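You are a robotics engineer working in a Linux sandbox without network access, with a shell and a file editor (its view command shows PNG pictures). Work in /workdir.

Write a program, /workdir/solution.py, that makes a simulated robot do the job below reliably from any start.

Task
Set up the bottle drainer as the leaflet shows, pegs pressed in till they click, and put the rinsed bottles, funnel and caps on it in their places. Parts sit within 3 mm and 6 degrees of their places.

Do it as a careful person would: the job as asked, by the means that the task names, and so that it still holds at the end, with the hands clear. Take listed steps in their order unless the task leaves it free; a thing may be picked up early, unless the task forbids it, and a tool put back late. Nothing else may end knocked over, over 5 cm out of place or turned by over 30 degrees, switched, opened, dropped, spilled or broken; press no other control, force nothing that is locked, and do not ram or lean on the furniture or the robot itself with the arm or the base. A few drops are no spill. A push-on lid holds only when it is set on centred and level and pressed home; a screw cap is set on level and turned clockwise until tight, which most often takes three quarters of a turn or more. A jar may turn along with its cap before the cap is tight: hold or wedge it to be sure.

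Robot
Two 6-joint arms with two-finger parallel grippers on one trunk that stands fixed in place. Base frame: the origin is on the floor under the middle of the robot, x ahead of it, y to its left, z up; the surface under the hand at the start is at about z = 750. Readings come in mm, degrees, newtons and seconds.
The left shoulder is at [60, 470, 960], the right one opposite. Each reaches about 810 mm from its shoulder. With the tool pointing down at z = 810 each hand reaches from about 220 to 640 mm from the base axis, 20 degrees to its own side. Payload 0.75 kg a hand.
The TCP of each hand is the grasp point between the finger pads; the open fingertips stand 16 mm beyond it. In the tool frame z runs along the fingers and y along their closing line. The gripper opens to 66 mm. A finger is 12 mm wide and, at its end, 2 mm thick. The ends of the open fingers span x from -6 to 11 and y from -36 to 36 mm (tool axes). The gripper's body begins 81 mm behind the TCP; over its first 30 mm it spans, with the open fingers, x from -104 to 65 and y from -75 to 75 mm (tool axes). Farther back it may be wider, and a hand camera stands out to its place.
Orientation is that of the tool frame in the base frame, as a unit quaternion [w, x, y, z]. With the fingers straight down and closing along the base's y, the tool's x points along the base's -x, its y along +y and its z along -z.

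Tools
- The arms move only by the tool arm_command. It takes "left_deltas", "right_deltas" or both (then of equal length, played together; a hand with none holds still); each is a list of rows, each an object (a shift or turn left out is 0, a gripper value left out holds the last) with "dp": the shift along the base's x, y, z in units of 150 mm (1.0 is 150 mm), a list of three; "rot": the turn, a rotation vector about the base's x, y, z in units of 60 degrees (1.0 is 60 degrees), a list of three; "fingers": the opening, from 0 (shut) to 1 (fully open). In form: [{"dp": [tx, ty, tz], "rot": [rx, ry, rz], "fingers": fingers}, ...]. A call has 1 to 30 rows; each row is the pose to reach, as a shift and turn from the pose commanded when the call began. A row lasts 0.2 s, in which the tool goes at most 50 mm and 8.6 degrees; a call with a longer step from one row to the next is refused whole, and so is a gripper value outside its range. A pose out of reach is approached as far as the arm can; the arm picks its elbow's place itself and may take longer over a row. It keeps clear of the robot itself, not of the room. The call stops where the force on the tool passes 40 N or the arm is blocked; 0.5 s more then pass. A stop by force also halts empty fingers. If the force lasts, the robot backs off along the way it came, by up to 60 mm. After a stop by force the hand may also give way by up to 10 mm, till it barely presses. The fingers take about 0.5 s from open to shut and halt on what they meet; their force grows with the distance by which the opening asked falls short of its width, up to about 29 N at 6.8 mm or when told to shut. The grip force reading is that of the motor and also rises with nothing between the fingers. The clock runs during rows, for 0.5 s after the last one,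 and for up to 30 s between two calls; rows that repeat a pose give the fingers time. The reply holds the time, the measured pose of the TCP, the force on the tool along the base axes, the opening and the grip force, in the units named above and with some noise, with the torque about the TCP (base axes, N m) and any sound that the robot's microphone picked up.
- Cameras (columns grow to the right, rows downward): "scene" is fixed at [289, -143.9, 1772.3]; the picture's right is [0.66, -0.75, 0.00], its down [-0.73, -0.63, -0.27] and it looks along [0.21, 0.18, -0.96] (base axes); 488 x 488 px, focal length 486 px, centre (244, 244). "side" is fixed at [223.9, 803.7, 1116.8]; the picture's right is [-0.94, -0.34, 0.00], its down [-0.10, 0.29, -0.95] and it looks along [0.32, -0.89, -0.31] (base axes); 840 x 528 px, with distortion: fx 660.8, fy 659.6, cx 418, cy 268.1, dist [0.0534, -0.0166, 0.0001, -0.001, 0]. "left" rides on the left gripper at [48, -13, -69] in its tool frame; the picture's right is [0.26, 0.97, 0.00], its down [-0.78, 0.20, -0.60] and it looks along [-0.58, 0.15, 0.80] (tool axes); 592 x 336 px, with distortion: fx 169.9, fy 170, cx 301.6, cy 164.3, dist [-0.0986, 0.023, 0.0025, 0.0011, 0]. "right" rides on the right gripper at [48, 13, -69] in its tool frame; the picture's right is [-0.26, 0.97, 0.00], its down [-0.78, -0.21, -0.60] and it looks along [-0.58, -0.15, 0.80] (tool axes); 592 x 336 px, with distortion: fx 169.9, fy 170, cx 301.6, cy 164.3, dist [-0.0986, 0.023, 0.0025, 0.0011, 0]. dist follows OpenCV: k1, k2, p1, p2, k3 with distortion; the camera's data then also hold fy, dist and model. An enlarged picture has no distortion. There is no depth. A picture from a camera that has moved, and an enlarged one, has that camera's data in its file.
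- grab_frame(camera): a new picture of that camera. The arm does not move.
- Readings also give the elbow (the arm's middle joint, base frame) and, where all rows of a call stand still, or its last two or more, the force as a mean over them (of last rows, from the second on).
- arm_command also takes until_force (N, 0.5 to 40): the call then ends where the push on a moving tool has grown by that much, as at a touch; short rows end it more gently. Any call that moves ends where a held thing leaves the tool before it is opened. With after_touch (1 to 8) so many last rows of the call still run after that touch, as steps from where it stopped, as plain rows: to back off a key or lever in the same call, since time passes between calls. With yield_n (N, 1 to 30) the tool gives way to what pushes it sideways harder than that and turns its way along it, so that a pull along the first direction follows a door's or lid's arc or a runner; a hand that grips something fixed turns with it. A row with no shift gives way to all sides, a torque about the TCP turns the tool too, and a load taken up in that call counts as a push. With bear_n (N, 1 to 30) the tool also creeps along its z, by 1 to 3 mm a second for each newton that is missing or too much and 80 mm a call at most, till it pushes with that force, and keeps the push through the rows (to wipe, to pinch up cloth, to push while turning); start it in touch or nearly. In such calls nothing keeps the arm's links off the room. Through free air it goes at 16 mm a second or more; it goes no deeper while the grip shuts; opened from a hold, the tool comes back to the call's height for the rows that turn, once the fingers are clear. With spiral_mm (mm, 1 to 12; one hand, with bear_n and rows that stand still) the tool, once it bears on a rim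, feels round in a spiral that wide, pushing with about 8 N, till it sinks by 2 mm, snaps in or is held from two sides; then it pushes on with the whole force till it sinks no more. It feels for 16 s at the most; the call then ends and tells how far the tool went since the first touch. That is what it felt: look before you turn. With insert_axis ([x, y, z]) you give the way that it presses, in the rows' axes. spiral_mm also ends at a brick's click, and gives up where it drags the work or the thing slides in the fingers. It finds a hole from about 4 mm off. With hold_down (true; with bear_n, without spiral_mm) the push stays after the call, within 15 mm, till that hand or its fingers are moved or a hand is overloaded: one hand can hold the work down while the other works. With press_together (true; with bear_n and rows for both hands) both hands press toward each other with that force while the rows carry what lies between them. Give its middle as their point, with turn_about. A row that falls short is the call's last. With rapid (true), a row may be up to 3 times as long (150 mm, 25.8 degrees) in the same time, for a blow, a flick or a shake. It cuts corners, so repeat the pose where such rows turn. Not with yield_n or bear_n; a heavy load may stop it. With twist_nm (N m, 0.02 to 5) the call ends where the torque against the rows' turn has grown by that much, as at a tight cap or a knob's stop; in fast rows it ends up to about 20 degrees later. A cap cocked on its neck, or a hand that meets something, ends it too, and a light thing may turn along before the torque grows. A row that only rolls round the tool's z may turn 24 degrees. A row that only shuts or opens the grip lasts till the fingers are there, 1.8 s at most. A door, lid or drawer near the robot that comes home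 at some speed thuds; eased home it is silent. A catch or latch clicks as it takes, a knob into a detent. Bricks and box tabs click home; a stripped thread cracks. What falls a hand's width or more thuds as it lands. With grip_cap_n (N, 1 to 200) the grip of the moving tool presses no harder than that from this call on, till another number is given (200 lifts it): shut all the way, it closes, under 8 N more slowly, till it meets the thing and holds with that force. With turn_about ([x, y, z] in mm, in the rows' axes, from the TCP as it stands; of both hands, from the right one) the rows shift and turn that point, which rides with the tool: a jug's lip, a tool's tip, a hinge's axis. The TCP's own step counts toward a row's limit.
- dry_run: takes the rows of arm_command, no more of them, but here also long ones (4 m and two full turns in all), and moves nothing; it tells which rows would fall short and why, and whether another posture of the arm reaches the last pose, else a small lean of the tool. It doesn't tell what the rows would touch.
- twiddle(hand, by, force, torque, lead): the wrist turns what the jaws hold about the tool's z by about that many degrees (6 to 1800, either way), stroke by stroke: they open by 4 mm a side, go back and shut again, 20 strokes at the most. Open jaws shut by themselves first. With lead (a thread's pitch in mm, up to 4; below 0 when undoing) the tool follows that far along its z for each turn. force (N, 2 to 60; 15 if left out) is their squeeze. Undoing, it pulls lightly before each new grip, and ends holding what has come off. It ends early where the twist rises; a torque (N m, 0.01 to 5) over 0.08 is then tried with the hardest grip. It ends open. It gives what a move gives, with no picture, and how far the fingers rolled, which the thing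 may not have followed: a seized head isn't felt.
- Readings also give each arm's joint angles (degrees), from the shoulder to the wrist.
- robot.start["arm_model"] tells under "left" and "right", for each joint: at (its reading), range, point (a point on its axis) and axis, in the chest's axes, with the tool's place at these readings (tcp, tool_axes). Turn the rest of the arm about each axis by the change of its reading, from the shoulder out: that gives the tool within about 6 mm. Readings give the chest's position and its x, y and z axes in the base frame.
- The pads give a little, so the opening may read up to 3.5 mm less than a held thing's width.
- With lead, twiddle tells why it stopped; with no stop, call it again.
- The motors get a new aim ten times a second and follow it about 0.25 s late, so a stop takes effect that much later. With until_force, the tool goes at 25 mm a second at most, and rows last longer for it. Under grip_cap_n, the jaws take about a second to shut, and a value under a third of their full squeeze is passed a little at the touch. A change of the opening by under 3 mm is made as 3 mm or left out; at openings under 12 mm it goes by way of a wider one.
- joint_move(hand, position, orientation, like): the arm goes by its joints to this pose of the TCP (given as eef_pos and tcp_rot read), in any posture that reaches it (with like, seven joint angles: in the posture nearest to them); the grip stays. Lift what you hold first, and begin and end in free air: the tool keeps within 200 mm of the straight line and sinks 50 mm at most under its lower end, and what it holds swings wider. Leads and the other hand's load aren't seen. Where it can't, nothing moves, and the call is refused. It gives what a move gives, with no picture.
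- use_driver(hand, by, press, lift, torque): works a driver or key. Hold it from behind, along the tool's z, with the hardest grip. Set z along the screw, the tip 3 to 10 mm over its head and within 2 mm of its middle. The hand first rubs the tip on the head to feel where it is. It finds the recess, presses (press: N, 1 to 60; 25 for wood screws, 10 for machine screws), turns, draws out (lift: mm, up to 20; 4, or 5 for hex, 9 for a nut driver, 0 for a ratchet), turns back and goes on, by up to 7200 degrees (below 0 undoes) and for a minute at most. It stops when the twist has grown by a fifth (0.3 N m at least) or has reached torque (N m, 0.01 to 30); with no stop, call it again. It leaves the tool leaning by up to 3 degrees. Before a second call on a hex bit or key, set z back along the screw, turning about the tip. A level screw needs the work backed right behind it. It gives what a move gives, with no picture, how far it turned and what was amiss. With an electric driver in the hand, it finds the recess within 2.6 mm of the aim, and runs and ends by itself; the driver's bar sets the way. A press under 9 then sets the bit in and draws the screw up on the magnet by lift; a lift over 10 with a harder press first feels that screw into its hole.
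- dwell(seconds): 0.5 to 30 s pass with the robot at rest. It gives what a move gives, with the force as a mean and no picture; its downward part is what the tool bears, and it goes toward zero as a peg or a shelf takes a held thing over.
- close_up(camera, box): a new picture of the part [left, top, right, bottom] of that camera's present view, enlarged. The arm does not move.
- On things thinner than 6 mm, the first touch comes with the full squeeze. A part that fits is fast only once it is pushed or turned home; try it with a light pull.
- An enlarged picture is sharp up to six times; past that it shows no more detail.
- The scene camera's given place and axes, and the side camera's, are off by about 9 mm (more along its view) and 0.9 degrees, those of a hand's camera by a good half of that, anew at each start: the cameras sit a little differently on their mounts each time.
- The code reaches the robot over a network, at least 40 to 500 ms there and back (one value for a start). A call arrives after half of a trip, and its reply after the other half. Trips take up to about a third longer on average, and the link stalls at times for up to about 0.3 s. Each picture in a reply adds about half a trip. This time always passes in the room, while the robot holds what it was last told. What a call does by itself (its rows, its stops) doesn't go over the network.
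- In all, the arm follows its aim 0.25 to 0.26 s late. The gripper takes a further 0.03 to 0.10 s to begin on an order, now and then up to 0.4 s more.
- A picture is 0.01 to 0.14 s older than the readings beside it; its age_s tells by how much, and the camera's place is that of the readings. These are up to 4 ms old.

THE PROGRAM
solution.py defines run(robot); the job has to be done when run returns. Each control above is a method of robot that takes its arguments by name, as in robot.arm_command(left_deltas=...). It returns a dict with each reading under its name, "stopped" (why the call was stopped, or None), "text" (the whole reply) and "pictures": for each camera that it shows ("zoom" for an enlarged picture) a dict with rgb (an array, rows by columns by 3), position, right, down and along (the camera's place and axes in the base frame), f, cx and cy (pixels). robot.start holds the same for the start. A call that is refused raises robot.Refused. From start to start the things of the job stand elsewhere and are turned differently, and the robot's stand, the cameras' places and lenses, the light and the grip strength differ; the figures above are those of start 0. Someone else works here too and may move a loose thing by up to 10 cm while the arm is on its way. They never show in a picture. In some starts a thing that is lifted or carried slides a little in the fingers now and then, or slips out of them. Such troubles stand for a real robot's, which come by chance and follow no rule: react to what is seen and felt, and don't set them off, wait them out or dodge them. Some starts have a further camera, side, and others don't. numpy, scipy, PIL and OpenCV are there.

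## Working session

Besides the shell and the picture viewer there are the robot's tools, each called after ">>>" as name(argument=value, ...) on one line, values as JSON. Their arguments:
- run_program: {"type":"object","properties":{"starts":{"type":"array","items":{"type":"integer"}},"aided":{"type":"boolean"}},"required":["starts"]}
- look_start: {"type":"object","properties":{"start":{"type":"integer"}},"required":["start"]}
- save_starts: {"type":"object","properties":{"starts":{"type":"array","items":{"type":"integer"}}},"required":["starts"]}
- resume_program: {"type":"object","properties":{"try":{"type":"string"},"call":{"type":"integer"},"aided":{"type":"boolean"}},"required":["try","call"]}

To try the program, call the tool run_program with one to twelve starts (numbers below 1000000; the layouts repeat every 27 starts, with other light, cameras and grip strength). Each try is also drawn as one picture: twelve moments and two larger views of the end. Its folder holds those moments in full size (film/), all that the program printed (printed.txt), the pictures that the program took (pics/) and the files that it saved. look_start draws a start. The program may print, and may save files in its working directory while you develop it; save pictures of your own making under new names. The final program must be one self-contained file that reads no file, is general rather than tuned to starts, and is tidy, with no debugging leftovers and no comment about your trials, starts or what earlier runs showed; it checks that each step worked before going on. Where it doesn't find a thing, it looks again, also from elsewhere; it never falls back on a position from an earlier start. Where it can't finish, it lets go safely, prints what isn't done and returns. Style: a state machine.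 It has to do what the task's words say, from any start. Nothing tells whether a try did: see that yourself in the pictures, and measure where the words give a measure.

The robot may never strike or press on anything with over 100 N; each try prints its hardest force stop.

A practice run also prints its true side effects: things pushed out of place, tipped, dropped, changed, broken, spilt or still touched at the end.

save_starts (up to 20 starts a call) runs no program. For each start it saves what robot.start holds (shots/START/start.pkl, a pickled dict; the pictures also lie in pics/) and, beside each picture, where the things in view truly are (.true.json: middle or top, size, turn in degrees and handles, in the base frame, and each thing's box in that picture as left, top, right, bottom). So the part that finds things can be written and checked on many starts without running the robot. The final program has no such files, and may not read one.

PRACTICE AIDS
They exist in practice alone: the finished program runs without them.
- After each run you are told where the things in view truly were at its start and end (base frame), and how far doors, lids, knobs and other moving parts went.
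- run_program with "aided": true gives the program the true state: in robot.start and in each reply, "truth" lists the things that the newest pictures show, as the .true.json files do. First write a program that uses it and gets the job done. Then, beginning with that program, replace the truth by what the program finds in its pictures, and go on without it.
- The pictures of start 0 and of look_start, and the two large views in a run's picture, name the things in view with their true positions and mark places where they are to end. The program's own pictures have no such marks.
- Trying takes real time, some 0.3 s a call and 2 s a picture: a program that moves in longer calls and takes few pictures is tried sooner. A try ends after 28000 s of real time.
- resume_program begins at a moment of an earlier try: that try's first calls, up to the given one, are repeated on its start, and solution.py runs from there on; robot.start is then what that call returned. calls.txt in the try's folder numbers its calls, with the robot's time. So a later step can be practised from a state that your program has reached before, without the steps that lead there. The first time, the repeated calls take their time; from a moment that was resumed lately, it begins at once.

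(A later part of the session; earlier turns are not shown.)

```bash
cd /workdir; cat src/g_job.py
```

```text
# ---------------------------------------------------------------- the job

STRAIGHT_DOWN = np.array([0, 0, -1.0])
END_FOR_END = shift(0, 0, CAP.top) @ spin(X, 180)
SLANT = .55, -.5, -.67                                          # of the left camera's sight for an overview
HAUNTS = [(-20, 0), (-170, 0), (0, 290), (-150, 290), (0, -290), (-150, -290)]      # from the drainer's middle
MOST_TRIES, MOST_TROUBLES, MOST_REVIEWS = 8, 40, 3
WELL_SET, TOLERANCE, AMISS = np.array([(1.9, 3.6), (3, 6), (3.4, 5.3)])     # mm and degrees


def above(height):
    return shift(0, 0, height)


class Job:
    """The state machine. Each state is a method that returns the next one."""

    def __init__(self, robot):
        self.arms = self.right, self.left = Arm(robot, 'right'), Arm(robot, 'left')
        self.right.partner, self.left.partner = self.left, self.right
        self.room = Room(leaflet())
        self.eyes = Eyes(robot, self.arms, self.room)
        self.thing = self.arm = None
        self.calibrated, self.too_far, self.drop = False, False, 0.0
        self.troubles = self.reviews = 0
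        self.lost_at = np.zeros(2)

    # ---- getting about

    def parking(self, arm):
        return arm.joints(shift(250, 590 * arm.side, 1090) @ aimed(0, 0))

    def park(self, arm):
        if np.abs(arm.q - self.parking(arm)).max() > 5:
            arm.trim = np.zeros(6)
            arm.follow(route(self.room, arm, self.parking(arm))[0] + [self.parking(arm)])

    def way_to(self, arm, q, opening=None, ahead=()):
        """Waypoints to a posture; an idle hand makes room for it and for the postures ahead."""
        if not np.isfinite(q).all():
            raise Trouble(f'the {arm.name} arm cannot reach there')
        path, spare = route(self.room, arm, q, opening)
        near = min(gap_between(arm.balls(posture), arm.partner.balls()) for posture in (q, *ahead))
        if (spare < 0 or near < 30) and not arm.partner.held:
            self.park(arm.partner)
            path, spare = route(self.room, arm, q, opening)
        if spare < -20:
            raise Trouble(f'there is no free way for the {arm.name} arm')
        arm.trim = np.zeros(6)
        return path

    def travel(self, arm, q, opening=None):
        arm.follow(self.way_to(arm, q, opening) + [q] * 3, opening)

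    def approach(self, arm, tool, goal, opening=None):
        """Travels to a pose and comes to rest there, ready to go on toward a goal."""
        path = self.way_to(arm, arm.joints(tool), opening, arm.joints(between(tool, goal, 2)))
        onward = at(goal) - at(tool)
        arm.settle(tool, 15 * onward / norm(onward), rounds=1, path=path, opening=opening)

    def station(self, watcher, postures):
        """Takes an idle hand to the first of some postures to which the way is free."""
        for q in postures[:8]:
            if np.abs(q - watcher.q).max() < 4:
                return
            path, spare = route(self.room, watcher, q, OPEN)
            if spare >= 0:
                return watcher.follow(path + [q] * 3, OPEN)
        self.park(watcher)

    # ---- handling

    def close_on(self, arm, pose, grip):
        """Slides the fingers round the thing and closes them, which brings it to the middle between them."""
        thing, tool = self.thing, pose @ grip
        arm.engaged = thing.shape
        arm.steer(tool @ shift(0, 0, -30))
        arm.steer(tool)
        if at(inv(tool) @ arm.tool())[Z] < -1.5:
            arm.steer(tool)
        if norm(at(arm.tool()) - at(tool)) > 7:
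            raise Trouble(f'the fingers do not get round the {thing.name}')
        if not arm.close(thing.shape):
            raise Trouble(f'the fingers did not close on the {thing.name}')
        arm.held, arm.grip = thing, twist(untwist(inv(arm.tool()) @ tool) * [1, 0, 1, 0, 1, 0]) @ inv(grip)
        self.arm, thing.pose, thing.seat, thing.slot, thing.fallen = arm, None, None, None, False

    def release(self, arm, distance=STANDOFF):
        """Opens the fingers and draws them back from what they are round."""
        arm.open(max(arm.opening, loose(arm.engaged)), rows=2)
        arm.held = arm.engaged = None
        arm.glide(-distance * arm.tool()[:3, Z])

    def place(self):
        return self.room.deck @ self.thing.place

    def tool_for(self, pose):
        """The tool's pose that gives the held thing a pose from its place."""
        return self.place() @ pose @ inv(self.arm.grip)

    def offset(self, point=(0, 0, 0), pose=np.eye(4)):
        """How far a point of the held thing is from where a pose from its place would have it."""
        return (carry(inv(self.place()) @ self.arm.load(), [point]) - carry(pose, [point]))[0]

    def regrip(self, arm, fit):
        """Takes from a fit how the thing sits in the fingers, and tells by how much it has slid."""
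        if fit.support < SURE:
            raise Trouble(f'the {self.thing.name} is not to be made out in the fingers')
        slide = self.thing.shape.apart(fit.pose, arm.load())
        arm.grip = inv(arm.tool()) @ fit.pose
        return slide

    def measure(self, spread=IN_HAND):
        """Finds where the deck is and how the thing sits in the fingers."""
        arm, thing = self.arm, self.thing
        if not arm.holds(thing.shape):
            raise Trouble(f'the {thing.name} has left the fingers')
        return self.regrip(arm, self.eyes.fit_held(self.eyes.compare(arm, thing, arm.load()), arm, spread))

    def centre(self, pose, point, within, spread=IN_HAND):
        """Brings the held thing to a pose from its place, till the pictures have a point of it right."""
        arm = self.arm
        for leeway in (1, 1, 1.3, 1.6, 2):
            miss = change(arm.tool(), self.tool_for(pose))
            if norm(miss[:3]) > 3.5 or norm(miss[3:]) > 1.2:
                arm.steer(self.tool_for(pose), 4)
            arm.creep(self.tool_for(pose), carry(arm.grip, [point])[0], .6 * within)
            if self.measure(spread) < 2.5 * leeway and norm(self.offset(point, pose)[:2]) < within * leeway:
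                return
        raise Trouble(f'the {self.thing.name} does not come to rest over its place')

    # ---- the states that prepare

    def start(self):
        for arm in self.arms:
            arm.rest_at(arm.q - [0, 12, 0, 0, 0, 0])
            arm.follow([self.parking(arm) - [0, 12, 0, 0, 0, 0], self.parking(arm)], OPEN)
        return self.survey

    def survey(self):
        """Finds the drainer, the trays and the parts in the scene camera's pictures."""
        for arm in self.arms:
            self.park(arm)
        if not self.eyes.find_drainer('scene'):
            arm = self.left if self.right.held else self.right
            self.station(arm, overlooks(self.room, arm, WORKPLACE[0], STRAIGHT_DOWN))
            if not self.eyes.find_drainer(arm.name):
                raise Trouble('the drainer is not to be seen')
            self.park(arm)
        self.eyes.find_parts()
        if not self.calibrated:
            return self.calibrate
        return self.draw_near if self.too_far and self.troubles < 3 else self.choose

    def calibrate(self):
        """Each hand's camera looks at the deck from several postures, which shows its arm's errors."""
        eyes, room, sightings, deck = self.eyes, self.room, [], self.room.deck
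        for arm in self.arms:
            self.park(arm.partner)
            q, _ = lookouts(room, arm, at(deck), (230, 290, 360), 42)
            postures, count = telling_postures(arm, q[self.troubles::self.troubles + 1], deck, 6), 0
            for posture in postures:
                self.travel(arm, posture, OPEN)
                doubt = 18 if count > 1 else 45
                view = eyes.look(arm.name, around(DRAINER, deck, doubt))
                fit = eyes.search_deck(view, deck, at(deck), (doubt + 10,) * 2, yaw(deck) + np.arange(-8, 9, 4),
                                       [20, 20, 15, 4, 4, 5])
                if fit.support > .85:
                    doubts = fit.doubts + np.diag([.3, .3, .3, .05, .05, .05]) ** 2
                    sightings.append((arm, arm.q, inv(view.pose) @ fit.pose, np.linalg.cholesky(inv(doubts)).T))
                    deck, misses = fit_errors(self.arms, sightings, deck)
                    count += 1
                elif len(postures) < 11:
                    postures.append(posture)
            if count < 4 or (misses > 5 + 2 * self.troubles).sum() > 1:
                raise Trouble(f'the {arm.name} camera did not see the drainer well')
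        correction = deck @ inv(room.deck)
        eyes.scene = correction @ eyes.scene
        room.move(correction)
        self.calibrated, self.too_far = True, room.deck[X, 3] + max(room.deck[Y, 3], 0) > 550
        return self.draw_near if self.too_far else self.choose

    def draw_near(self):
        """Pulls a drainer that stands at the end of the arms' reach a little nearer, by its front wall."""
        arm, room = self.right, self.room
        tilts, rolls = grid([15, 22, 30, 38, 45], [0, 180]).T
        tools = shift(np.outer(8.5 * np.sin(np.radians(tilts)) - 5.5, [0, 0, 1])) @ aimed(90, tilts, rolls)
        tools = room.deck @ shift(-93, 0, 0) @ tools @ shift(-1.5, 0, -16)
        tool = tools[np.argmin(strain(arm.joints(above(LIFT) @ tools)) + tilts / 100)]
        self.approach(arm, above(LIFT) @ tool, tool, 26)
        arm.settle(above(LIFT) @ tool, 12 * STRAIGHT_DOWN)
        arm.engaged = DRAINER
        arm.steer(tool)
        if not arm.close(DRAINER):
            raise Trouble('the fingers did not close on the wall of the drainer')
        self.too_far = False
        arm.glide(-44 * room.deck[:3, X], pace=4)
        arm.ease()
        self.release(arm)
        return self.survey

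    # ---- the states that bring a part

    def choose(self):
        """Goes on with the first part of the leaflet that is not in its place."""
        if self.arm and self.arm.held:
            return self.align if self.thing.tries < MOST_TRIES and self.troubles < MOST_TROUBLES else self.relay
        due = [thing for thing in self.room.things if not thing.done and thing.tries < MOST_TRIES
               and (thing.base is None or thing.base.done) and self.troubles < MOST_TROUBLES]
        self.thing = due[0] if due else None
        if self.thing is None:
            return self.review if self.reviews < MOST_REVIEWS else self.finish
        if self.thing.seat is not None:
            return self.fetch
        self.room.allot(self.thing)
        return self.seek if self.thing.fallen or self.thing.tries > 2 and self.thing.slot is None else self.fetch

    def seek(self):
        """Looks from three sides for a thing that has fallen, first where it is likeliest to be."""
        thing, room = self.thing, self.room
        guess, thing.pose = thing.pose, None
        spots = [] if guess is None else [carry(guess, [thing.shape.middle])[0, :2]]
        spots += sorted(room.centre + HAUNTS, key=lambda spot: norm(spot - self.lost_at))
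        for spot in spots:
            for arm in self.arms:
                self.station(arm, overlooks(room, arm, spot, np.multiply(SLANT, [1, arm.side, 1])))
            thing.pose, guess = self.eyes.find_fallen(thing, spot, guess), None
            if thing.pose is not None:
                room.make_way(thing)
                return self.fetch
        raise Trouble(f'the {thing.name} is not to be seen')

    def fetch(self):
        """Looks at the thing from close by, takes it and lifts it."""
        thing, room = self.thing, self.room
        guess, lift = room.pose(thing), LIFT if thing.seat is None else hover_height(thing) + 8
        (_, arm, grip, _), passing = room.fetching(self.arms, thing)
        self.approach(arm, guess @ grip @ shift(0, 0, -STANDOFF), guess @ grip, roomy(thing.shape))
        view = self.eyes.look(arm.name, around(thing.shape, guess, 12))
        fit = self.eyes.fit_loose([view], thing, guess)
        if fit.support < SURE:
            thing.seat, thing.slot = None, None if thing.tries else thing.slot
            raise Trouble(f'the {thing.name} is not where it was')
        if thing.shape is CAP and upturned(view, fit.pose):
            thing.pose, thing.seat, thing.tries = fit.pose @ END_FOR_END, None, thing.tries + 1
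            return self.fetch if thing.tries < MOST_TRIES else self.choose
        self.close_on(arm, fit.pose, grip)
        arm.glide([0, 0, lift])
        return self.passing() if passing else self.align

    def passing(self):
        """The state that leads to another grip."""
        finals = [move for arm in self.arms for move in self.room.final_grips(arm, self.thing)]
        in_the_air, by_table = regrip_costs(self.thing, Move(0, self.arm, inv(self.arm.grip)), finals)
        return self.hand_over if in_the_air < by_table else self.relay

    def hand_over(self):
        """One hand gives the thing to the other in the air."""
        thing, giver, taker = self.thing, self.arm, self.arm.partner
        first = Move(0, giver, inv(giver.grip))
        seconds = second_grips(thing.shape, first, self.room.final_grips(taker, thing))
        pose, grip = self.room.meeting(thing, first, seconds[:8])
        self.travel(giver, giver.joints(pose @ first.grip))
        tool = giver.load() @ grip
        self.approach(taker, tool @ shift(0, 0, -2 * STANDOFF), tool, roomy(thing.shape))
        taker.steer(giver.load() @ grip @ shift(0, 0, -STANDOFF), 10)
        views = [self.eyes.look(arm.name, around(thing.shape, giver.load(), 12)) for arm in (giver, taker)]
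        views[0].doubt, views[1].doubt = (.3, .1), ARMS_APART
        fit = self.eyes.fit_held(views, giver)
        if self.regrip(giver, fit) > 12:
            raise Trouble(f'the {thing.name} has slid in the fingers')
        self.close_on(taker, fit.last, grip)
        self.release(giver, 2 * STANDOFF)
        return self.align

    def relay(self):
        """Lays the thing on a free spot, for either hand to take it anew."""
        arm, thing = self.arm, self.thing
        tool, rest = self.room.relay(arm)
        self.approach(arm, above(LIFT) @ tool, tool)
        arm.settle(above(LIFT) @ tool, 12 * STRAIGHT_DOWN)
        arm.steer(tool)
        thing.pose, thing.relayed, thing.tries = rest, True, thing.tries + 1
        self.release(arm)
        return self.choose

    # ---- the states that set a part

    def align(self):
        """Brings the held thing to rest straight over its place."""
        arm, thing, room = self.arm, self.thing, self.room
        shape, hover = thing.shape, hover_height(thing)
        cost, _, grip, self.drop = room.sets(arm, thing, inv(arm.grip)[None])[0]
        if not np.isfinite(cost):
            thing.tries += 1
            return self.passing() if thing.tries % 3 else self.relay
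        arm.grip = inv(grip)
        ways = np.array([self.tool_for(above(height)) for height in (hover + 12, hover / 2, self.drop)])
        self.approach(arm, ways[0], ways[-1])
        axis = carry(ways @ arm.grip, np.outer(np.linspace(0, shape.top, 4), [0, 0, 1]))
        self.station(arm.partner, outposts(room, arm, ways, axis))
        if self.measure() > 12:
            raise Trouble(f'the {thing.name} has slid in the fingers')
        if shape is RAIL:
            return self.lay
        self.centre(above(hover), [0, 0, shape.corners[:, Z].min()], 1.0 if shape.kind == 'peg' else 2.0)
        return self.press if shape.kind == 'peg' else self.lower

    def press(self):
        """Presses a peg home, till it is heard to snap in.

        The tip goes in on the shoulder's side of the hole, since a trailing elbow and a touch both turn it outward.
        """
        arm, thing = self.arm, self.thing
        arm.sounds, point = '', at(self.place())
        inward = (at(arm.shoulder) - point) * [1, 1, 0]
        entry = shift(inward / norm(inward) * (.7 - .4 * arm.way[2])) @ self.tool_for(above(12))
        aims = arm.commands(np.r_[arm.line(arm.tool(), entry, 2), arm.line(entry, self.tool_for(above(4)), 3)])
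        arm.push(np.r_[aims, aims[[-1] * 3]], point, [0] * len(aims) + [2, 3, 3])
        entered = self.offset()[Z] < 9.5
        for forces in ([6, 8, 10, 12, 12], [14, 16, 16], [18, 20, 22, 22]) if entered else ():
            if 'snap' not in arm.sounds:
                arm.push(aims[-1], point, forces)
        arm.ease()
        if 'snap' not in arm.sounds:
            raise Trouble(f'the {thing.name} did not snap in')
        thing.clicked = True
        return self.let_go

    def lay(self):
        """Lets the rail down into its trough, a corner first."""
        arm, way = self.arm, rail_way(self.arm.side)
        self.centre(way[0], [0, 0, 0], 1.2)
        arm.steer(self.tool_for(way[1]), 3)
        tools = self.tool_for(way)
        lines = [arm.line(first, second, 2) for first, second in zip(tools[1:], tools[2:])]
        arm.follow(np.concatenate([np.r_[line, line[-1:]] for line in lines]))
        arm.push(arm.aim, at(self.place()), [1, 2, 3, 3])
        seated = self.offset()[Z] < 3.5
        arm.ease()
        if not seated:
            raise Trouble(f'the {self.thing.name} did not go down into its trough')
        return self.let_go

    def lower(self):
        """Brings a bottle, the funnel or a cap down over its peg or stud."""
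        arm, thing, hover = self.arm, self.thing, hover_height(self.thing)
        for height in (hover - 24, self.drop + 40, self.drop + 12) if thing.shape is not CAP else ():
            if self.drop < height < self.offset()[Z] - 2:
                arm.steer(self.tool_for(above(height)))
                if thing.shape.kind == 'bottle' and height == hover - 24:
                    self.measure()
                if self.offset()[Z] > height + 7 or norm(self.offset()[:2]) > 7:
                    raise Trouble(f'the {thing.name} did not go down over its peg')
        return self.set_down

    def set_down(self):
        """The last millimetres: nothing guides a bottle or a cap, so it is centred by sight."""
        arm, thing = self.arm, self.thing
        if thing.shape is CAP:
            self.centre(above(3), [0, 0, thing.shape.top], 1.0)
        elif thing.shape is not FUNNEL:
            self.centre(above(4), [0, 0, thing.shape.top], 1.0, STEADY)
        if self.offset()[Z] > self.drop + 4.5:
            arm.steer(self.tool_for(above(self.drop + 2)))
        if self.offset()[Z] > self.drop + 7:
            raise Trouble(f'the {thing.name} did not go down into its place')
        return self.let_go

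    def let_go(self):
        arm, thing = self.arm, self.thing
        off = level(inv(self.place()) @ arm.load(), 0)
        thing.seat = thing.place @ (off if thing.shape.soft else np.eye(4))
        self.release(arm)
        return self.check

    def check(self):
        """Looks at how the thing sits, now that it is let go."""
        thing, room = self.thing, self.room
        thing.done = thing.clicked
        views = self.eyes.compare(self.arm, thing, room.pose(thing))
        fit = self.eyes.fit_seated(views, thing)
        if fit.support < SURE:
            if thing.clicked:
                return self.choose
            thing.seat = None
            raise Trouble(f'the {thing.name} is not in its place')
        thing.seat = inv(room.deck) @ fit.pose
        leeway = max(ramp(thing.tries, 2, 6), {'funnel': 1, 'peg': .3, 'rail': .3}.get(thing.shape.kind, 0))
        if thing.within(WELL_SET + leeway * (TOLERANCE - WELL_SET)):
            thing.done = True
            return self.choose
        thing.tries += 1
        if thing.clicked:
            return self.straighten if thing.tries < 4 else self.choose
        return self.adjust if thing.shape.soft and thing.miss()[0] < 14 and thing.tries < MOST_TRIES else self.choose

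    def adjust(self):
        """Takes a bottle or cap that sits askew once more, without lifting it off its peg or stud."""
        arm, thing = self.arm, self.thing
        self.close_on(arm, self.room.pose(thing), inv(arm.grip))
        arm.glide([0, 0, 6], 3)
        if thing.shape is not CAP:
            arm.steer(self.tool_for(above(10)), 3)
            arm.steer(self.tool_for(above(hover_height(thing) - 30)))
        self.measure()
        return self.lower

    def straighten(self):
        """Takes a peg that leans in its hole by its tip and stands it upright."""
        arm, grip = self.arm, inv(self.arm.grip)
        self.close_on(arm, self.room.pose(self.thing), above(self.thing.shape.top - 13 - grip[Z, 3]) @ grip)
        self.measure()
        arm.creep(self.tool_for(np.eye(4)), [0, 0, 0], .5)
        return self.let_go

    # ---- the states that end

    def review(self):
        """Looks over the drainer from both sides, for a part that has been shifted since it was set."""
        room, eyes = self.room, self.eyes
        self.reviews += 1
        for arm in self.arms:
            self.station(arm, overlooks(room, arm, at(room.deck), np.multiply(SLANT, [1, arm.side, 1])))
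        views = eyes.compare(self.right, room.things[0], room.deck @ room.things[0].place)
        tops = [thing for thing in room.things if thing.done and not thing.clicked and thing.shape is not RAIL]
        for thing in tops:
            fit = eyes.fit_seated(views, thing)
            if fit.support > .75:
                thing.seat = inv(room.deck) @ fit.pose
                thing.done = thing.within(AMISS)
            elif fit.support < .5 and fit.seen > 40:
                thing.seat, thing.done, thing.tries = None, False, thing.tries + 1
        return self.finish if all(thing.done for thing in tops) else self.survey

    def recover(self):
        """After a step that failed: frees the hands, then looks anew."""
        arm, thing = self.arm, self.thing
        self.troubles += 1
        if thing:
            thing.tries += 1
        if arm:
            self.lost_at = at(arm.tool())[:2]
        for hand in self.arms:
            hand.rest_at(hand.q - give(hand.q)[0])
            if hand.engaged and not (hand is arm and hand.held and not thing.clicked and hand.close(thing.shape)):
                self.release(hand)
        if thing and thing.clicked and thing.seat is None:
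            thing.seat = thing.place
        found = self.room.deck is not None and self.eyes.find_drainer('scene')
        if not (arm and arm.held):
            return self.survey
        offset, hover = self.offset(), hover_height(thing)
        if norm(offset[:2]) < 60 and offset[Z] < hover + 5:
            arm.glide([0, 0, hover + 12 - offset[Z]])
        return self.choose if found else self.survey

    def finish(self):
        for arm in self.arms:
            if arm.engaged:
                self.release(arm)
            self.park(arm)


def run(robot):
    job = Job(robot)
    state, failures = job.start, 0
    while state and failures < MOST_TROUBLES + 10:
        try:
            state = state()
        except (Trouble, robot.Refused) as trouble:
            print(f'{state.__name__}: {trouble}')
            failures += 1
            state = job.recover if failures < MOST_TROUBLES + 6 else job.finish
    undone = [thing.name for thing in job.room.things if not thing.done]
    print('Not done: ' + ', '.join(undone) if undone else 'The drainer is set up and loaded.')
```

```bash
cd /workdir; cat src/e_plan.py
```

```text
# ---------------------------------------------------------------- planning

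def clearances(solids, balls):
    """Each ball's distance from the nearest solid, up to 40 mm."""
    gaps = np.full(balls.shape[:-1], 40.0)
    flat, out = balls.reshape(-1, 4), gaps.reshape(-1)
    for solid in solids if len(flat) else ():
        size = np.abs(solid.pose[:3, :3]) @ solid.half + 40
        near = np.flatnonzero(np.abs(flat[:, Z] - solid.pose[Z, 3]) < size[Z] + flat[:, 3])
        near = near[(np.abs(flat[near, :2] - at(solid.pose)[:2]) < size[:2] + flat[near, 3:]).all(1)]
        out[near] = np.minimum(out[near], solid.distance(flat[near, :3]) - flat[near, 3])
    return gaps


def gap_between(balls, others):
    apart = cdist(balls.reshape(-1, 4)[:, :3], others[:, :3]) - others[:, 3]
    return (apart.min(-1).reshape(balls.shape[:-1]) - balls[..., 3]).min(-1)


def strain(q):
    """A cost of postures that are stretched or near a limit; it soars past one."""
    room = np.nan_to_num(np.minimum(q - LIMITS[:, 0], LIMITS[:, 1] - q), nan=-9)
    cost = ramp(room, np.array([10, 12, 25, 15, 20, 12]), 0) ** 2 * [1, 1, 2, 1, 1, 1] + 4 * np.maximum(-room, 0)
    return np.where((room > -4).all(-1), cost.sum(-1), np.inf)


def crowding(gaps, least, plenty):
    """A cost of narrow gaps; it soars under the least one."""
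    cost = 3 * ramp(gaps, plenty, least) ** 2 + 4 * np.maximum(least - gaps, 0)
    return np.where(gaps > least - 4, cost, np.inf)


def rate(arm, ways, opening, solids):
    """The cost of each row of tool poses, from the arm's strain and the hand's room."""
    q = arm.joints(ways)
    cost = strain(q).max(-1) + np.nan_to_num(np.ptp(q, axis=-2).max(-1) / 60) ** 2
    good = np.isfinite(cost)
    if good.any():
        gaps = clearances(solids, arm.balls(q[good], opening, load=False)).min(-2)
        tips = np.flatnonzero(hand_balls(arm.side, opening)[:, Z] > -10)
        cost[good] += crowding(gaps[:, tips].min(-1), 0, 4) + crowding(np.delete(gaps, tips, -1).min(-1), 2, 14)
    return cost


def stooping(arm, tools):
    """A rough cost of tool poses just over the table."""
    return strain(arm.joints(tools)) + 12 * ramp(tools[..., Z, Z], -.7, -.2) ** 2


def grips(shape):
    """Poses of the tool in a thing's frame, with the cost of carrying and of setting the thing so."""
    top, rolls = shape.top, [0, 180]
    if shape.kind == 'peg':
        ideal, setting = 45, np.r_[grid([38, 50], [35, 45, 52, 60, 68], [0], [4]), grid([44], [60, 68], [0], [12.5])]
        carrying = np.r_[grid([top - 14], [0, 25, 45, 65], rolls, [4]),
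                         grid([20, top / 2 + 10, top - 24], [55, 70, 90, 110, 125], rolls, [12.5])]
    elif shape.kind == 'rail':
        ideal, setting, carrying = 25, grid([24], [0, 15, 25, 35, 45], rolls, [9]), np.zeros((0, 4))
    elif shape.kind == 'cap':
        ideal, setting = 25, np.r_[grid([12], [0, 15, 25, 35, 42, 48], rolls, [8]), grid([15.4], [0, 10], rolls, [14])]
        carrying = np.r_[grid([9], [60, 90], rolls, [6]), grid([5], [140, 160, 180], rolls, [12])]
    elif shape.kind == 'funnel':
        ideal, setting = 30, grid([48, 59], [10, 20, 30, 40, 50, 60, 75], rolls, [7])
        carrying = np.r_[grid([56], [0, 90], rolls, [7]), grid([48, 58], [50, 70, 90, 110], rolls, [12])]
    else:
        ideal, setting = 60, grid(top - np.array([14, 26, 45]), [35, 45, 55, 65, 75, 90], rolls, [5])
        carrying = np.r_[grid([36, 48], [70, 90, 110, 125], rolls, [5]), grid([top - 14], [110, 140, 180], rolls, [5]),
                         grid([36, top - 20], [90], rolls, [13.5])]
    height, tilt, roll, depth = np.r_[setting, carrying].T
    poses = shift(np.outer(height, [0, 0, 1])) @ aimed(FACET if shape.kind == 'bottle' else 0, tilt, roll)
    poses = poses @ shift(np.outer(depth, [0, 0, -1]) - [1.5, 0, 0])
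    body = hand_balls(1, shape.width + 6)
    gaps = clearances(shape.solids, carry_balls(poses, body[body[:, Z] < -50])).min(-1)
    to_carry = crowding(gaps, 2, 8) + (depth > 10) * 1.5 + (depth > 13) * 3
    to_set = np.where(np.arange(len(poses)) < len(setting), ((tilt - ideal) / 40) ** 2 + roll / 360, np.inf)
    fit = gaps > 2
    return poses[fit], to_carry[fit], to_set[fit]


def attitudes(shape, fallen=False):
    """The ways in which a thing rests on a plane: the steadiest one, or all in which it may lie after a fall."""
    tilts = {'peg': [92], 'funnel': [0, 108], 'cap': [0, 90], 'rail': [0], 'bottle': [-90, 180]}[shape.kind]
    rests = [spin(Y, tilt) for tilt in tilts] + [spin(X, 90)] * (shape.kind == 'bottle')
    poses = []
    for rest in rests if fallen else rests[:1]:
        rest = shift(0, 0, -(carry_balls(rest, shape.balls) @ UNDERSIDE)[:, Z].min()) @ rest
        upright = shape.round and abs(rest[Z, Z]) > .99
        poses.append(spin(Z, np.arange(1 if upright else 30) * 12.0) @ rest)
    return np.concatenate(poses)


def roomy(shape):
    """The opening with which the fingers go around a thing."""
    return min(OPEN, shape.width + (10 if shape.kind == 'cap' else 16))


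def loose(shape):
    """The opening with which the fingers let a thing go."""
    return shape.width + {'cap': 7, 'bottle': 14, 'drainer': 15}.get(shape.kind, 10)


def hover_height(thing):
    """How far above its place a thing is clear of what it goes on or into."""
    if thing.shape.kind in ('bottle', 'funnel'):
        return thing.base.shape.top - thing.place[Z, 3] + 10
    return {'peg': 17.0, 'rail': 14.0, 'cap': 20.0}[thing.shape.kind]


def rail_way(side):
    """Poses of the rail from its place, for the arm on one side.

    The corner farthest from the shoulder dips into the trough first. The rail then slides against the trough's end
    and its side, which square it, and is laid flat.
    """
    out = np.array([1, -side, 1])
    corner = out * [16.8, 109.8, 0]
    x, y, z, roll, pitch = np.transpose([(-3, -3, 13, 8, 1.2), (-3, -3, 3.5, 8, 1.2), (-3, 3, 3.5, 8, 1.2),
                                         (-3, 2.5, 3, 8, 0), (3, 1.5, 3, 8, 0), (2.5, 1.5, 2, 0, 0)])
    return shift(corner + out * np.c_[x, y, z]) @ spin(X, side * pitch) @ spin(Y, roll) @ shift(-corner)


STANDOFF, LIFT, REGRIP_COST = 45.0, 30.0, 2.5
FACET = 5.5                                    # off its wide axis, a bottle has flats that lie well on the pads
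LINE_OF_SIGHT = np.array([-.15, 0, .989])      # of a hand's camera past the fingers, in the tool frame
SHOULDER_UP = -np.eye(6)[1]
UNDERSIDE = np.r_[np.eye(3), [[0, 0, -1]]]     # takes balls to their lowest points
SPOUT_DROPS = (2.0, 12.0, 24.0, 36.0, 48.0)
Move = namedtuple('Move', 'cost arm grip drop', defaults=(0.0,))     # grip: the tool's pose in the thing's frame


def cheapest(moves):
    return min(moves, key=lambda move: move.cost)


class Room:
    """Where things stand, and what the arms can do there."""

    def __init__(self, things):
        self.things, self.deck, self.centre, self.trays, self.backdrop = things, None, None, [], []
        self.furniture = [block((100, 1100), (-900, 900), (600, TABLE)), block((-300, 165), (-700, 700), (600, 835))]

    def pose(self, thing, deck=None):
        return thing.pose if thing.seat is None else (self.deck if deck is None else deck) @ thing.seat

    def move(self, correction):
        self.deck = correction @ self.deck
        self.centre = at(self.deck)[:2]
        for solids in (self.trays, self.backdrop):
            solids[:] = [solid.placed(correction) for solid in solids]
        for thing in self.things:
            thing.pose = None if thing.pose is None else correction @ thing.pose

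    def add_tray(self, shape, pose):
        x, y = shape.corners.max(0)[:2]
        self.trays += [solid.placed(level(pose, 0)) for solid in open_box(x, y, 4, TABLE, TRAY, TRAY_RIM)]

    def add_backdrop(self, tray):
        """The leaflet behind the drainer and the basket behind the parts tray, as near as they may stand."""
        x, y = self.centre
        front = max([tray[X, 3] + 127] + [thing.pose[X, 3] + 28 for thing in self.things
                                          if thing.shape is CAP and thing.pose is not None])
        self.backdrop = [block((0, 60), (-170, 340), (0, 290)).placed(shift(x + 118, y, TABLE) @ spin(Y, 22)),
                         block((front, front + 350), (y - 450, y - 165), (TABLE, TABLE + 85))]

    def admits(self, shape, poses):
        """Whether a thing can be at some poses; the backdrop may stand farther back than is reckoned with."""
        balls = carry_balls(poses, shape.balls)
        return ((clearances(self.furniture + self.stands(), balls).min(-1) > -7)
                & (np.median(clearances(self.backdrop, balls - [50, 0, 0, 0]), -1) > -7))

    def make_way(self, thing):
        """Takes the backdrop to stand behind a thing that has fallen just within it."""
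        balls = carry_balls(thing.pose, thing.shape.balls)
        for k, solid in enumerate(self.backdrop):
            farther = [solid.placed(shift(back, 0, 0)) for back in range(0, 46, 3)]
            self.backdrop[k] = next((each for each in farther if clearances([each], balls).min() > -3), solid)

    def stands(self):
        """The trays and the drainer."""
        drainer = [] if self.deck is None else open_box(98, 128, 3, TABLE - DECK, 0, 5)
        return self.trays + [solid.placed(self.deck) for solid in drainer]

    def solids(self, *leaving_out):
        return self.furniture + self.backdrop + self.stands() + [
            solid.placed(self.pose(thing)) for thing in self.things
            if thing not in leaving_out and self.pose(thing) is not None for solid in thing.shape.solids]

    def floor(self, point):
        """The height of the table, tray or deck under a point."""
        heights = np.array([TABLE, TRAY, DECK])
        probes = np.c_[np.tile(point[:2], (3, 1)), heights - 1.5, np.zeros(3)]
        return heights[clearances(self.stands(), probes) < 0].max(initial=TABLE)

    def allot(self, thing):
        """Gives a place one of the like loose parts: one that may lie in the way, else the one most in the open."""
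        def rank(part):
            urgent = (part.fallen or part.slot is None and part.shape is not CAP) and thing.tries < 4
            return urgent, -np.inf if part.pose is None else part.pose[Y, 3]
        best = max((part for part in self.things
                    if part.shape is thing.shape and part.colour == thing.colour and part.seat is None), key=rank)
        for key in ('pose', 'slot', 'relayed', 'fallen'):
            vars(thing)[key], vars(best)[key] = vars(best)[key], vars(thing)[key]

    def takes(self, arm, thing, poses, where=None):
        """For each grip, the best way to take a thing from where it is, or from elsewhere; retries differ."""
        poses = thing.shape.turns @ poses[:, None]
        tools = (self.pose(thing) if where is None else where) @ poses
        ways = [tools @ shift(0, 0, -STANDOFF), tools @ shift(0, 0, -18), tools, shift(0, 0, LIFT) @ tools]
        cost = rate(arm, np.stack(ways, 2), roomy(thing.shape), self.solids(thing))
        closing = np.concatenate([hand_balls(arm.side, opening)
                                  for opening in np.linspace(thing.shape.width, roomy(thing.shape), 4)])
        rims = clearances(self.stands(), carry_balls(tools, closing[closing[:, Z] > 0])).min(-1)
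        cost += 30 * ramp(rims, .3, -1)
        cost += np.random.default_rng(thing.tries).random(cost.shape) * np.clip(thing.tries - 1, 0, 2)
        return [Move(row.min(), arm, turned_grips[row.argmin()]) for turned_grips, row in zip(poses, cost)]

    def sets(self, arm, thing, poses):
        """For each grip, the best way to set a thing in its place."""
        poses, solids, moves = thing.shape.turns @ poses[:, None], self.solids(thing), []
        for drop in SPOUT_DROPS if thing.shape is FUNNEL else (0.0,):
            place = shift(0, 0, drop) @ self.deck @ thing.place
            ways = [shift(0, 0, height) @ place @ poses for height in np.linspace(0, hover_height(thing) - drop, 4)]
            ways += [place @ poses @ shift(0, 0, -back) for back in (STANDOFF / 2, STANDOFF)]
            ways += [place @ rail_way(arm.side)[-2] @ poses] if thing.shape is RAIL else []
            cost = rate(arm, np.stack(ways, 2), loose(thing.shape), solids) + drop / 12
            moves.append([Move(row.min(), arm, turned_grips[row.argmin()], drop)
                          for turned_grips, row in zip(poses, cost)])
        return [cheapest(choices) for choices in zip(*moves)]

    def final_grips(self, arm, thing):
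        """The grips with which an arm can set a thing, the best first."""
        poses, to_carry, to_set = grips(thing.shape)
        fit = np.isfinite(to_set)
        moves = [Move(move.cost + cost, arm, pose) for move, pose, cost
                 in zip(self.sets(arm, thing, poses[fit]), poses[fit], (to_carry + to_set)[fit])]
        return sorted((move for move in moves if np.isfinite(move.cost)), key=lambda move: move.cost)

    def fetching(self, arms, thing):
        """The best way to take a thing, and whether it has to be gripped anew then."""
        poses, to_carry, _ = grips(thing.shape)
        finals = [move for arm in arms for move in self.final_grips(arm, thing)]
        direct, passed = [Move(np.inf, None, None)], [Move(np.inf, None, None)]
        for arm in arms:
            moves = [move for move in finals if move.arm is arm]
            takes = self.takes(arm, thing, np.array([move.grip for move in moves])) if moves else []
            direct += [take._replace(cost=take.cost + move.cost) for take, move in zip(takes, moves)]
        if finals and cheapest(finals).cost + REGRIP_COST < cheapest(direct).cost:
            takes = [take._replace(cost=take.cost + cost)
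                     for arm in arms for take, cost in zip(self.takes(arm, thing, poses), to_carry)]
            for take in sorted(takes, key=lambda take: take.cost)[:36]:
                if take.cost + cheapest(finals).cost + REGRIP_COST < cheapest(direct + passed).cost:
                    passed.append(take._replace(cost=take.cost + min(regrip_costs(thing, take, finals))))
        best = cheapest(direct + passed)
        if not np.isfinite(best.cost):
            raise Trouble(f'no hand can bring the {thing.name} to its place')
        return best, best.cost < cheapest(direct).cost

    def resting_places(self, thing):
        """Poses in which a thing would lie free in a tray or on the table, which reaches as far as the trays do."""
        shape, rests = thing.shape, attitudes(thing.shape)
        front = min([self.centre[X] - 150] + [solid.pose[X, 3] + 25 for solid in self.trays])
        spots = grid(np.arange(front, self.centre[X] + 61, 21), self.centre[Y] + np.arange(-380, 341, 24), [0])
        spots[:, Z] = [self.floor(spot) for spot in spots]
        poses = shift(spots[spots[:, Z] < DECK, None] - carry(rests, [shape.middle])[:, 0] * [1, 1, 0]) @ rests
        balls = carry_balls(shift(0, 0, 12) @ poses, shape.balls[::3])
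        return poses[clearances(self.solids(thing), balls).min(-1) > 11.5]

    def relay(self, arm):
        """The tool's pose for laying down what it holds where it is easily taken anew, and how it will lie then.

        Where the hand cannot lay the thing level, it lets it go with its lowest point on the spot.
        """
        thing, shape = arm.held, arm.held.shape
        poses, solids, chance = self.resting_places(thing), self.solids(thing), np.random.default_rng(thing.tries)
        finals = [move for hand in (arm, arm.partner) for move in self.final_grips(hand, thing)[:5]]
        onward = np.full(len(poses), 12.0)
        for cost, hand, grip, _ in finals:
            onward = np.minimum(onward, cost + stooping(hand, poses[:, None] @ shape.turns @ grip).min(-1))
        for swing in (0, 15, -15, 35, -35, 60, -60):
            tools = poses[:, None] @ shape.turns @ inv(arm.grip) @ spin(Y, swing)
            cost = stooping(arm, tools) / 2 + onward[:, None] + chance.random(tools.shape[:2])
            spots, turns = np.unravel_index(np.argsort(cost, None)[:400], cost.shape)
            rests, tools = poses[spots] @ shape.turns[turns], tools[spots, turns]
            lying, held = (carry_balls(pose, shape.balls) @ UNDERSIDE for pose in (rests, tools @ arm.grip))
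            steps = (lying - held)[np.arange(len(held)), held[..., Z].argmin(-1)]
            steps[:, Z] = lying[..., Z].min(-1) - held[..., Z].min(-1) + .5
            tools = shift(steps) @ tools
            ways = np.stack([tools, shift(0, 0, LIFT) @ tools, tools @ shift(0, 0, -STANDOFF)], 1)
            cost, choices = rate(arm, ways, loose(shape), solids) / 2, []
            for k in np.argsort(cost + onward[spots])[:16]:
                taking = [move.cost + self.takes(move.arm, thing, move.grip[None], rests[k])[0].cost for move in finals]
                choices.append((cost[k] + min(taking + [12]), k))
            cost, k = min(choices, default=(np.inf, 0))
            if cost < 15:
                return tools[k], rests[k]
        raise Trouble(f'there is no spot to put the {thing.name} down')

    def meeting(self, thing, first, seconds):
        """Where in the air one hand gives a thing to the other: its pose, and the taker's grip."""
        middle = shift(-thing.shape.middle)
        attitudes = twist(np.c_[np.zeros((2500, 3)), Rotation.random(2500, 1).as_rotvec(degrees=True)])
        points = grid(self.centre[X] - [160, 100, 40], [-90, 0, 90], [1010, 1080])
        poses = (shift(points)[:, None] @ attitudes @ middle).reshape(-1, 4, 4)
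        giving = first.arm.joints(poses @ first.grip)
        cost = strain(giving) + np.abs(giving - first.arm.q).max(-1) / 150 + (poses[:, Z, 3] - 1000) / 200
        poses, cost, solids = poses[np.isfinite(cost)], cost[np.isfinite(cost)], self.solids(thing)
        backs = shift(np.outer([0, STANDOFF, 2 * STANDOFF], [0, 0, -1]))
        for second in seconds:
            ways = [move.arm.joints((poses @ move.grip)[:, None] @ backs) for move in (first, second)]
            total = cost + second.cost + sum(strain(q).max(-1) + np.ptp(q, axis=1).max(-1) / 50 for q in ways)
            for k in np.argsort(total)[:min(60, np.isfinite(total).sum())]:
                hands = [move.arm.balls(q[k], OPEN, load=False) for move, q in zip((first, second), ways)]
                hands.append(carry_balls(poses[k], thing.shape.balls))
                if (min(clearances(solids, balls).min() for balls in hands) > 35
                        and gap_between(hands[0][0, -9:], hands[1][0, -9:]) > 30):
                    return poses[k], second.grip
        raise Trouble(f'the hands cannot meet to pass the {thing.name}')


def second_grips(shape, first, moves):
    """The ways in which a second hand can grip what the first one holds, the best first."""
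    backs = shift(np.outer([0, 20, STANDOFF], [0, 0, -1]))
    holding = carry_balls(first.grip, hand_balls(first.arm.side, shape.width))
    leaving = carry_balls(first.grip @ backs, hand_balls(first.arm.side, loose(shape))).reshape(-1, 4)
    found = []
    for move in moves[:24]:
        poses = shape.turns @ move.grip
        coming = carry_balls(poses[:, None] @ backs, hand_balls(move.arm.side, roomy(shape)))
        gripping = carry_balls(poses, hand_balls(move.arm.side, shape.width))
        gaps = np.minimum(gap_between(coming, holding).min(-1), gap_between(gripping, leaving))
        found += [Move(move.cost + cost, move.arm, pose) for pose, cost in zip(poses, crowding(gaps, 2, 12))]
    return sorted(found, key=lambda move: move.cost)


def regrip_costs(thing, first, finals):
    """The costs of getting from a first grip to a final one: from hand to hand, and by way of the table."""
    shape, by_table = thing.shape, REGRIP_COST + min([move.cost for move in finals], default=0) + 6 * thing.relayed
    if shape is FUNNEL or shape is CAP and first.grip[Z, Z] < -.6:
        return np.inf, by_table + 3 * (shape is CAP)
    seconds = second_grips(shape, first, [move for move in finals if move.arm is not first.arm])
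    return REGRIP_COST + (seconds[0].cost if seconds else np.inf), by_table + (20 if shape is CAP else 3)


def exits(arm, q):
    """Costs and waypoints of getting clear from a posture: by the shoulder, straight up or straight back."""
    tool, steps = arm.tool(q), [(lift, q + lift * SHOULDER_UP) for lift in (4, 8, 13, 19, 27)]
    for far in (50, 100):
        postures = arm.joints(np.array([shift(0, 0, far) @ tool, tool @ shift(0, 0, -far)]))
        steps += [(far / 3, step) for step in postures if strain(step) < 4 and np.abs(step - q).max() < 30]
    return [(0, [])] + [(cost, [step]) for cost, step in steps]


def ways_over(arm, goal):
    """Lists of waypoints that get clear at either end, the plainest first."""
    ways = [(a + b + max(a, b) / 2, first + last) for a, first in exits(arm, arm.q) for b, last in exits(arm, goal)]
    return [waypoints for _, waypoints in sorted(ways, key=lambda way: way[0])]


def ways_round(arm, goal):
    """Lists of waypoints on which some joints move before the others."""
    start, chance = arm.q, np.random.default_rng(0)
    for _ in range(120):
        via = start + chance.integers(2, size=6) * (goal - start) + chance.normal(0, [12, 12, 15, 9, 9, 0])
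        yield [start + 8 * SHOULDER_UP] * chance.integers(2) + [np.clip(via + 15 * SHOULDER_UP, *LIMITS.T)]


def route(room, arm, goal, opening=None):
    """Waypoints to some joint angles, and the room to spare on them."""
    solids, others = room.solids(arm.held), arm.partner.balls()

    def spare(waypoints):
        corners = [arm.q] + waypoints + [goal]
        q = np.concatenate([np.linspace(a, b, 2 + int(np.abs(b - a).max() / 2)) for a, b in zip(corners, corners[1:])])
        balls = arm.balls(q, max(arm.opening, opening or 0))
        gaps = clearances(solids, balls).min(-1)
        gaps[::3] = np.minimum(gaps[::3], gap_between(balls[::3, ::3], others[::3]) - 10)
        gone = np.r_[0, np.cumsum(norm(np.diff(at(arm.tool(q)), axis=0)))]
        needed = np.minimum(25, np.minimum(gaps[0] - 3 + .2 * gone, gaps[-1] - 3 + .2 * (gone[-1] - gone)))
        return (gaps - needed).min() - 50 * (gaps.min() < min(gaps[0], 0) - 3)

    best, most = [], -np.inf
    for ways in (ways_over, ways_round):
        for waypoints in ways(arm, goal):
            best, most = max((best, most), (waypoints, spare(waypoints)), key=lambda way: way[1])
            if most >= 0:
                break
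        if most > -8 or most < -45 and not arm.partner.held:
            break
    return [q for q in best for _ in range(2)], most


def lookouts(room, arm, target, distances, lowest):
    """Postures in which a hand's camera sees a point past the fingers, and the lines of sight."""
    attitudes = aimed(*grid(np.arange(-180, 180, 20), np.arange(0, 91, 15), np.arange(-180, 180, 30)).T)
    sight = attitudes[:, :3, :3] @ LINE_OF_SIGHT
    steep = -sight[:, Z] > np.sin(np.radians(lowest))
    attitudes, sight = attitudes[steep], sight[steep]
    eyes = np.concatenate([shift(target - far * sight) @ attitudes for far in distances])
    q, sight = arm.joints(eyes @ shift(-at(arm.mount))), np.tile(sight, (len(distances), 1))
    good = strain(q) < 1.2
    good[good] = clearances(room.solids(), arm.balls(q[good], OPEN)[:, ::2]).min(-1) > 38
    return q[good], sight[good]


def in_sight(arm, q, points):
    """For each posture, the share of some points that a hand's camera has in its picture, clear of the fingers."""
    local = carry(inv(arm.camera(q)), points)
    fingers = carry_balls(inv(arm.mount), hand_balls(arm.side, OPEN))
    fingers = fingers[fingers[:, Z] > 25]
    far = norm(fingers[:, :3])
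    cosines = local / norm(local)[..., None] @ (fingers[:, :3] / far[:, None]).T
    hidden = (cosines > np.cos(np.arcsin(fingers[:, 3] / far) + .03)).any(-1)
    return ((np.abs(local[..., :2]) < local[..., Z:] * [1.4, .88]).all(-1) & ~hidden).mean(-1)


def outposts(room, worker, ways, points):
    """Postures, the best first, from which the idle hand sees the points that go with each of a worker's poses."""
    watcher, postures, every = worker.partner, worker.joints(ways), points.reshape(-1, 3)
    target = (at(room.deck) + 2 * every.mean(0)) / 3
    q, sight = lookouts(room, watcher, target, (300, 370, 440), 24)
    toward = target - at(watcher.camera())
    if 250 < norm(toward) < 480:
        q, sight = np.r_[[watcher.q], q], np.r_[[toward / norm(toward)], sight]
    own, far = every.mean(0) - at(worker.camera(postures[0])), np.abs(q - watcher.q).max(1)
    corners = carry(room.deck, grid([-98, 0, 98], [-128, 0, 128], [0]))
    cost = (strain(q) + 2.5 * (sight @ own / norm(own)) ** 2 + 6 * (sight[:, Z] + .6) ** 2
            + norm(at(watcher.camera(q)) - target) / 200 + np.minimum(far, 8 + far / 10) / 10
            - 8 * in_sight(watcher, q, every) - 3 * in_sight(watcher, q, corners))
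    q, cost = q[np.argsort(cost)[:600]], np.sort(cost)[:600]
    hands, lenses, solids = worker.balls(postures, load=False)[:, ::2], at(watcher.camera(q)), room.solids()
    for hand, marks in zip(hands, points):
        lines = marks[:, None] + np.linspace(.08, .6, 14)[:, None] * (lenses[:, None] - marks)[:, :, None]
        lines = np.concatenate([lines, np.zeros(lines.shape[:-1] + (1,))], -1)
        blocked = np.minimum(clearances(solids, lines).min(-1), gap_between(lines, hand)) < 3
        cost += 5 * blocked.mean(1) / len(ways)
    q = q[np.argsort(cost)[:200]]
    return q[gap_between(watcher.balls(q, OPEN)[:, ::2], np.r_[hands.reshape(-1, 4), worker.balls()]) > 45]


def overlooks(room, arm, spot, slant):
    """Postures, the best first, from which a hand's camera sees all round a spot of the table, at some slant."""
    target = np.r_[spot[:2], DECK + 40]
    q, sight = lookouts(room, arm, target, (280, 340, 400), 30)
    corners = target + grid([-100, 0, 100], [-130, 0, 130], [-40, 90])
    return q[np.argsort(strain(q) + 6 * norm(sight - slant) ** 2 - 8 * in_sight(arm, q, corners))]


def telling_postures(arm, q, deck, count):
    """Those among some postures whose pictures of the deck tell most about an arm's errors."""
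    loose_errors = ARM_FREEDOM * np.r_[np.ones(12), 10, 10, 1, 1, 1]
    seen = np.array([inv(arm.camera(q, arm.errors + step)) @ deck for step in .01 * np.diag(loose_errors)])
    slopes = np.moveaxis(untwist(inv(inv(arm.camera(q)) @ deck) @ seen), 0, -1) / .01
    news = np.einsum('nia,nib,i->nab', slopes, slopes, np.array([.4, .4, .6, .15, .15, .08]) ** -2.)
    known, chosen, last = np.eye(len(loose_errors)), [], arm.q
    for _ in range(count):
        gain = np.linalg.slogdet(known + news)[1] - np.abs(q - last).max(1) / 150
        known, last = known + news[gain.argmax()], q[gain.argmax()]
        chosen.append(last)
    ordered = [arm.q]
    while chosen:
        ordered.append(chosen.pop(int(np.argmin([np.abs(p - ordered[-1]).max() for p in chosen]))))
    return ordered[1:]


def fit_errors(arms, sightings, deck):
    """Fits the arms' errors and the deck's pose to the deck as their cameras saw it."""
    def unpack(values):
        errors = dict(zip(arms, values[3:].reshape(len(arms), -1) * ARM_FREEDOM))
        return errors, deck @ twist([20 * values[0], 20 * values[1], 0, 0, 0, 2 * values[2]])

    def misses(values):
        errors, pose = unpack(values)
        return np.concatenate([values] + [weight @ untwist(inv(arm.camera(q, errors[arm]) @ seen) @ pose)
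                                          for arm, q, seen, weight in sightings])
    start = np.concatenate([np.zeros(3)] + [arm.errors / ARM_FREEDOM for arm in arms])
    result = least_squares(misses, start, loss='soft_l1', f_scale=2, max_nfev=25, xtol=1e-4)
    errors, pose = unpack(result.x)
    for arm in arms:
        arm.errors = errors[arm]
    return pose, np.abs(result.fun[len(start):].reshape(-1, 6)).max(1)
```

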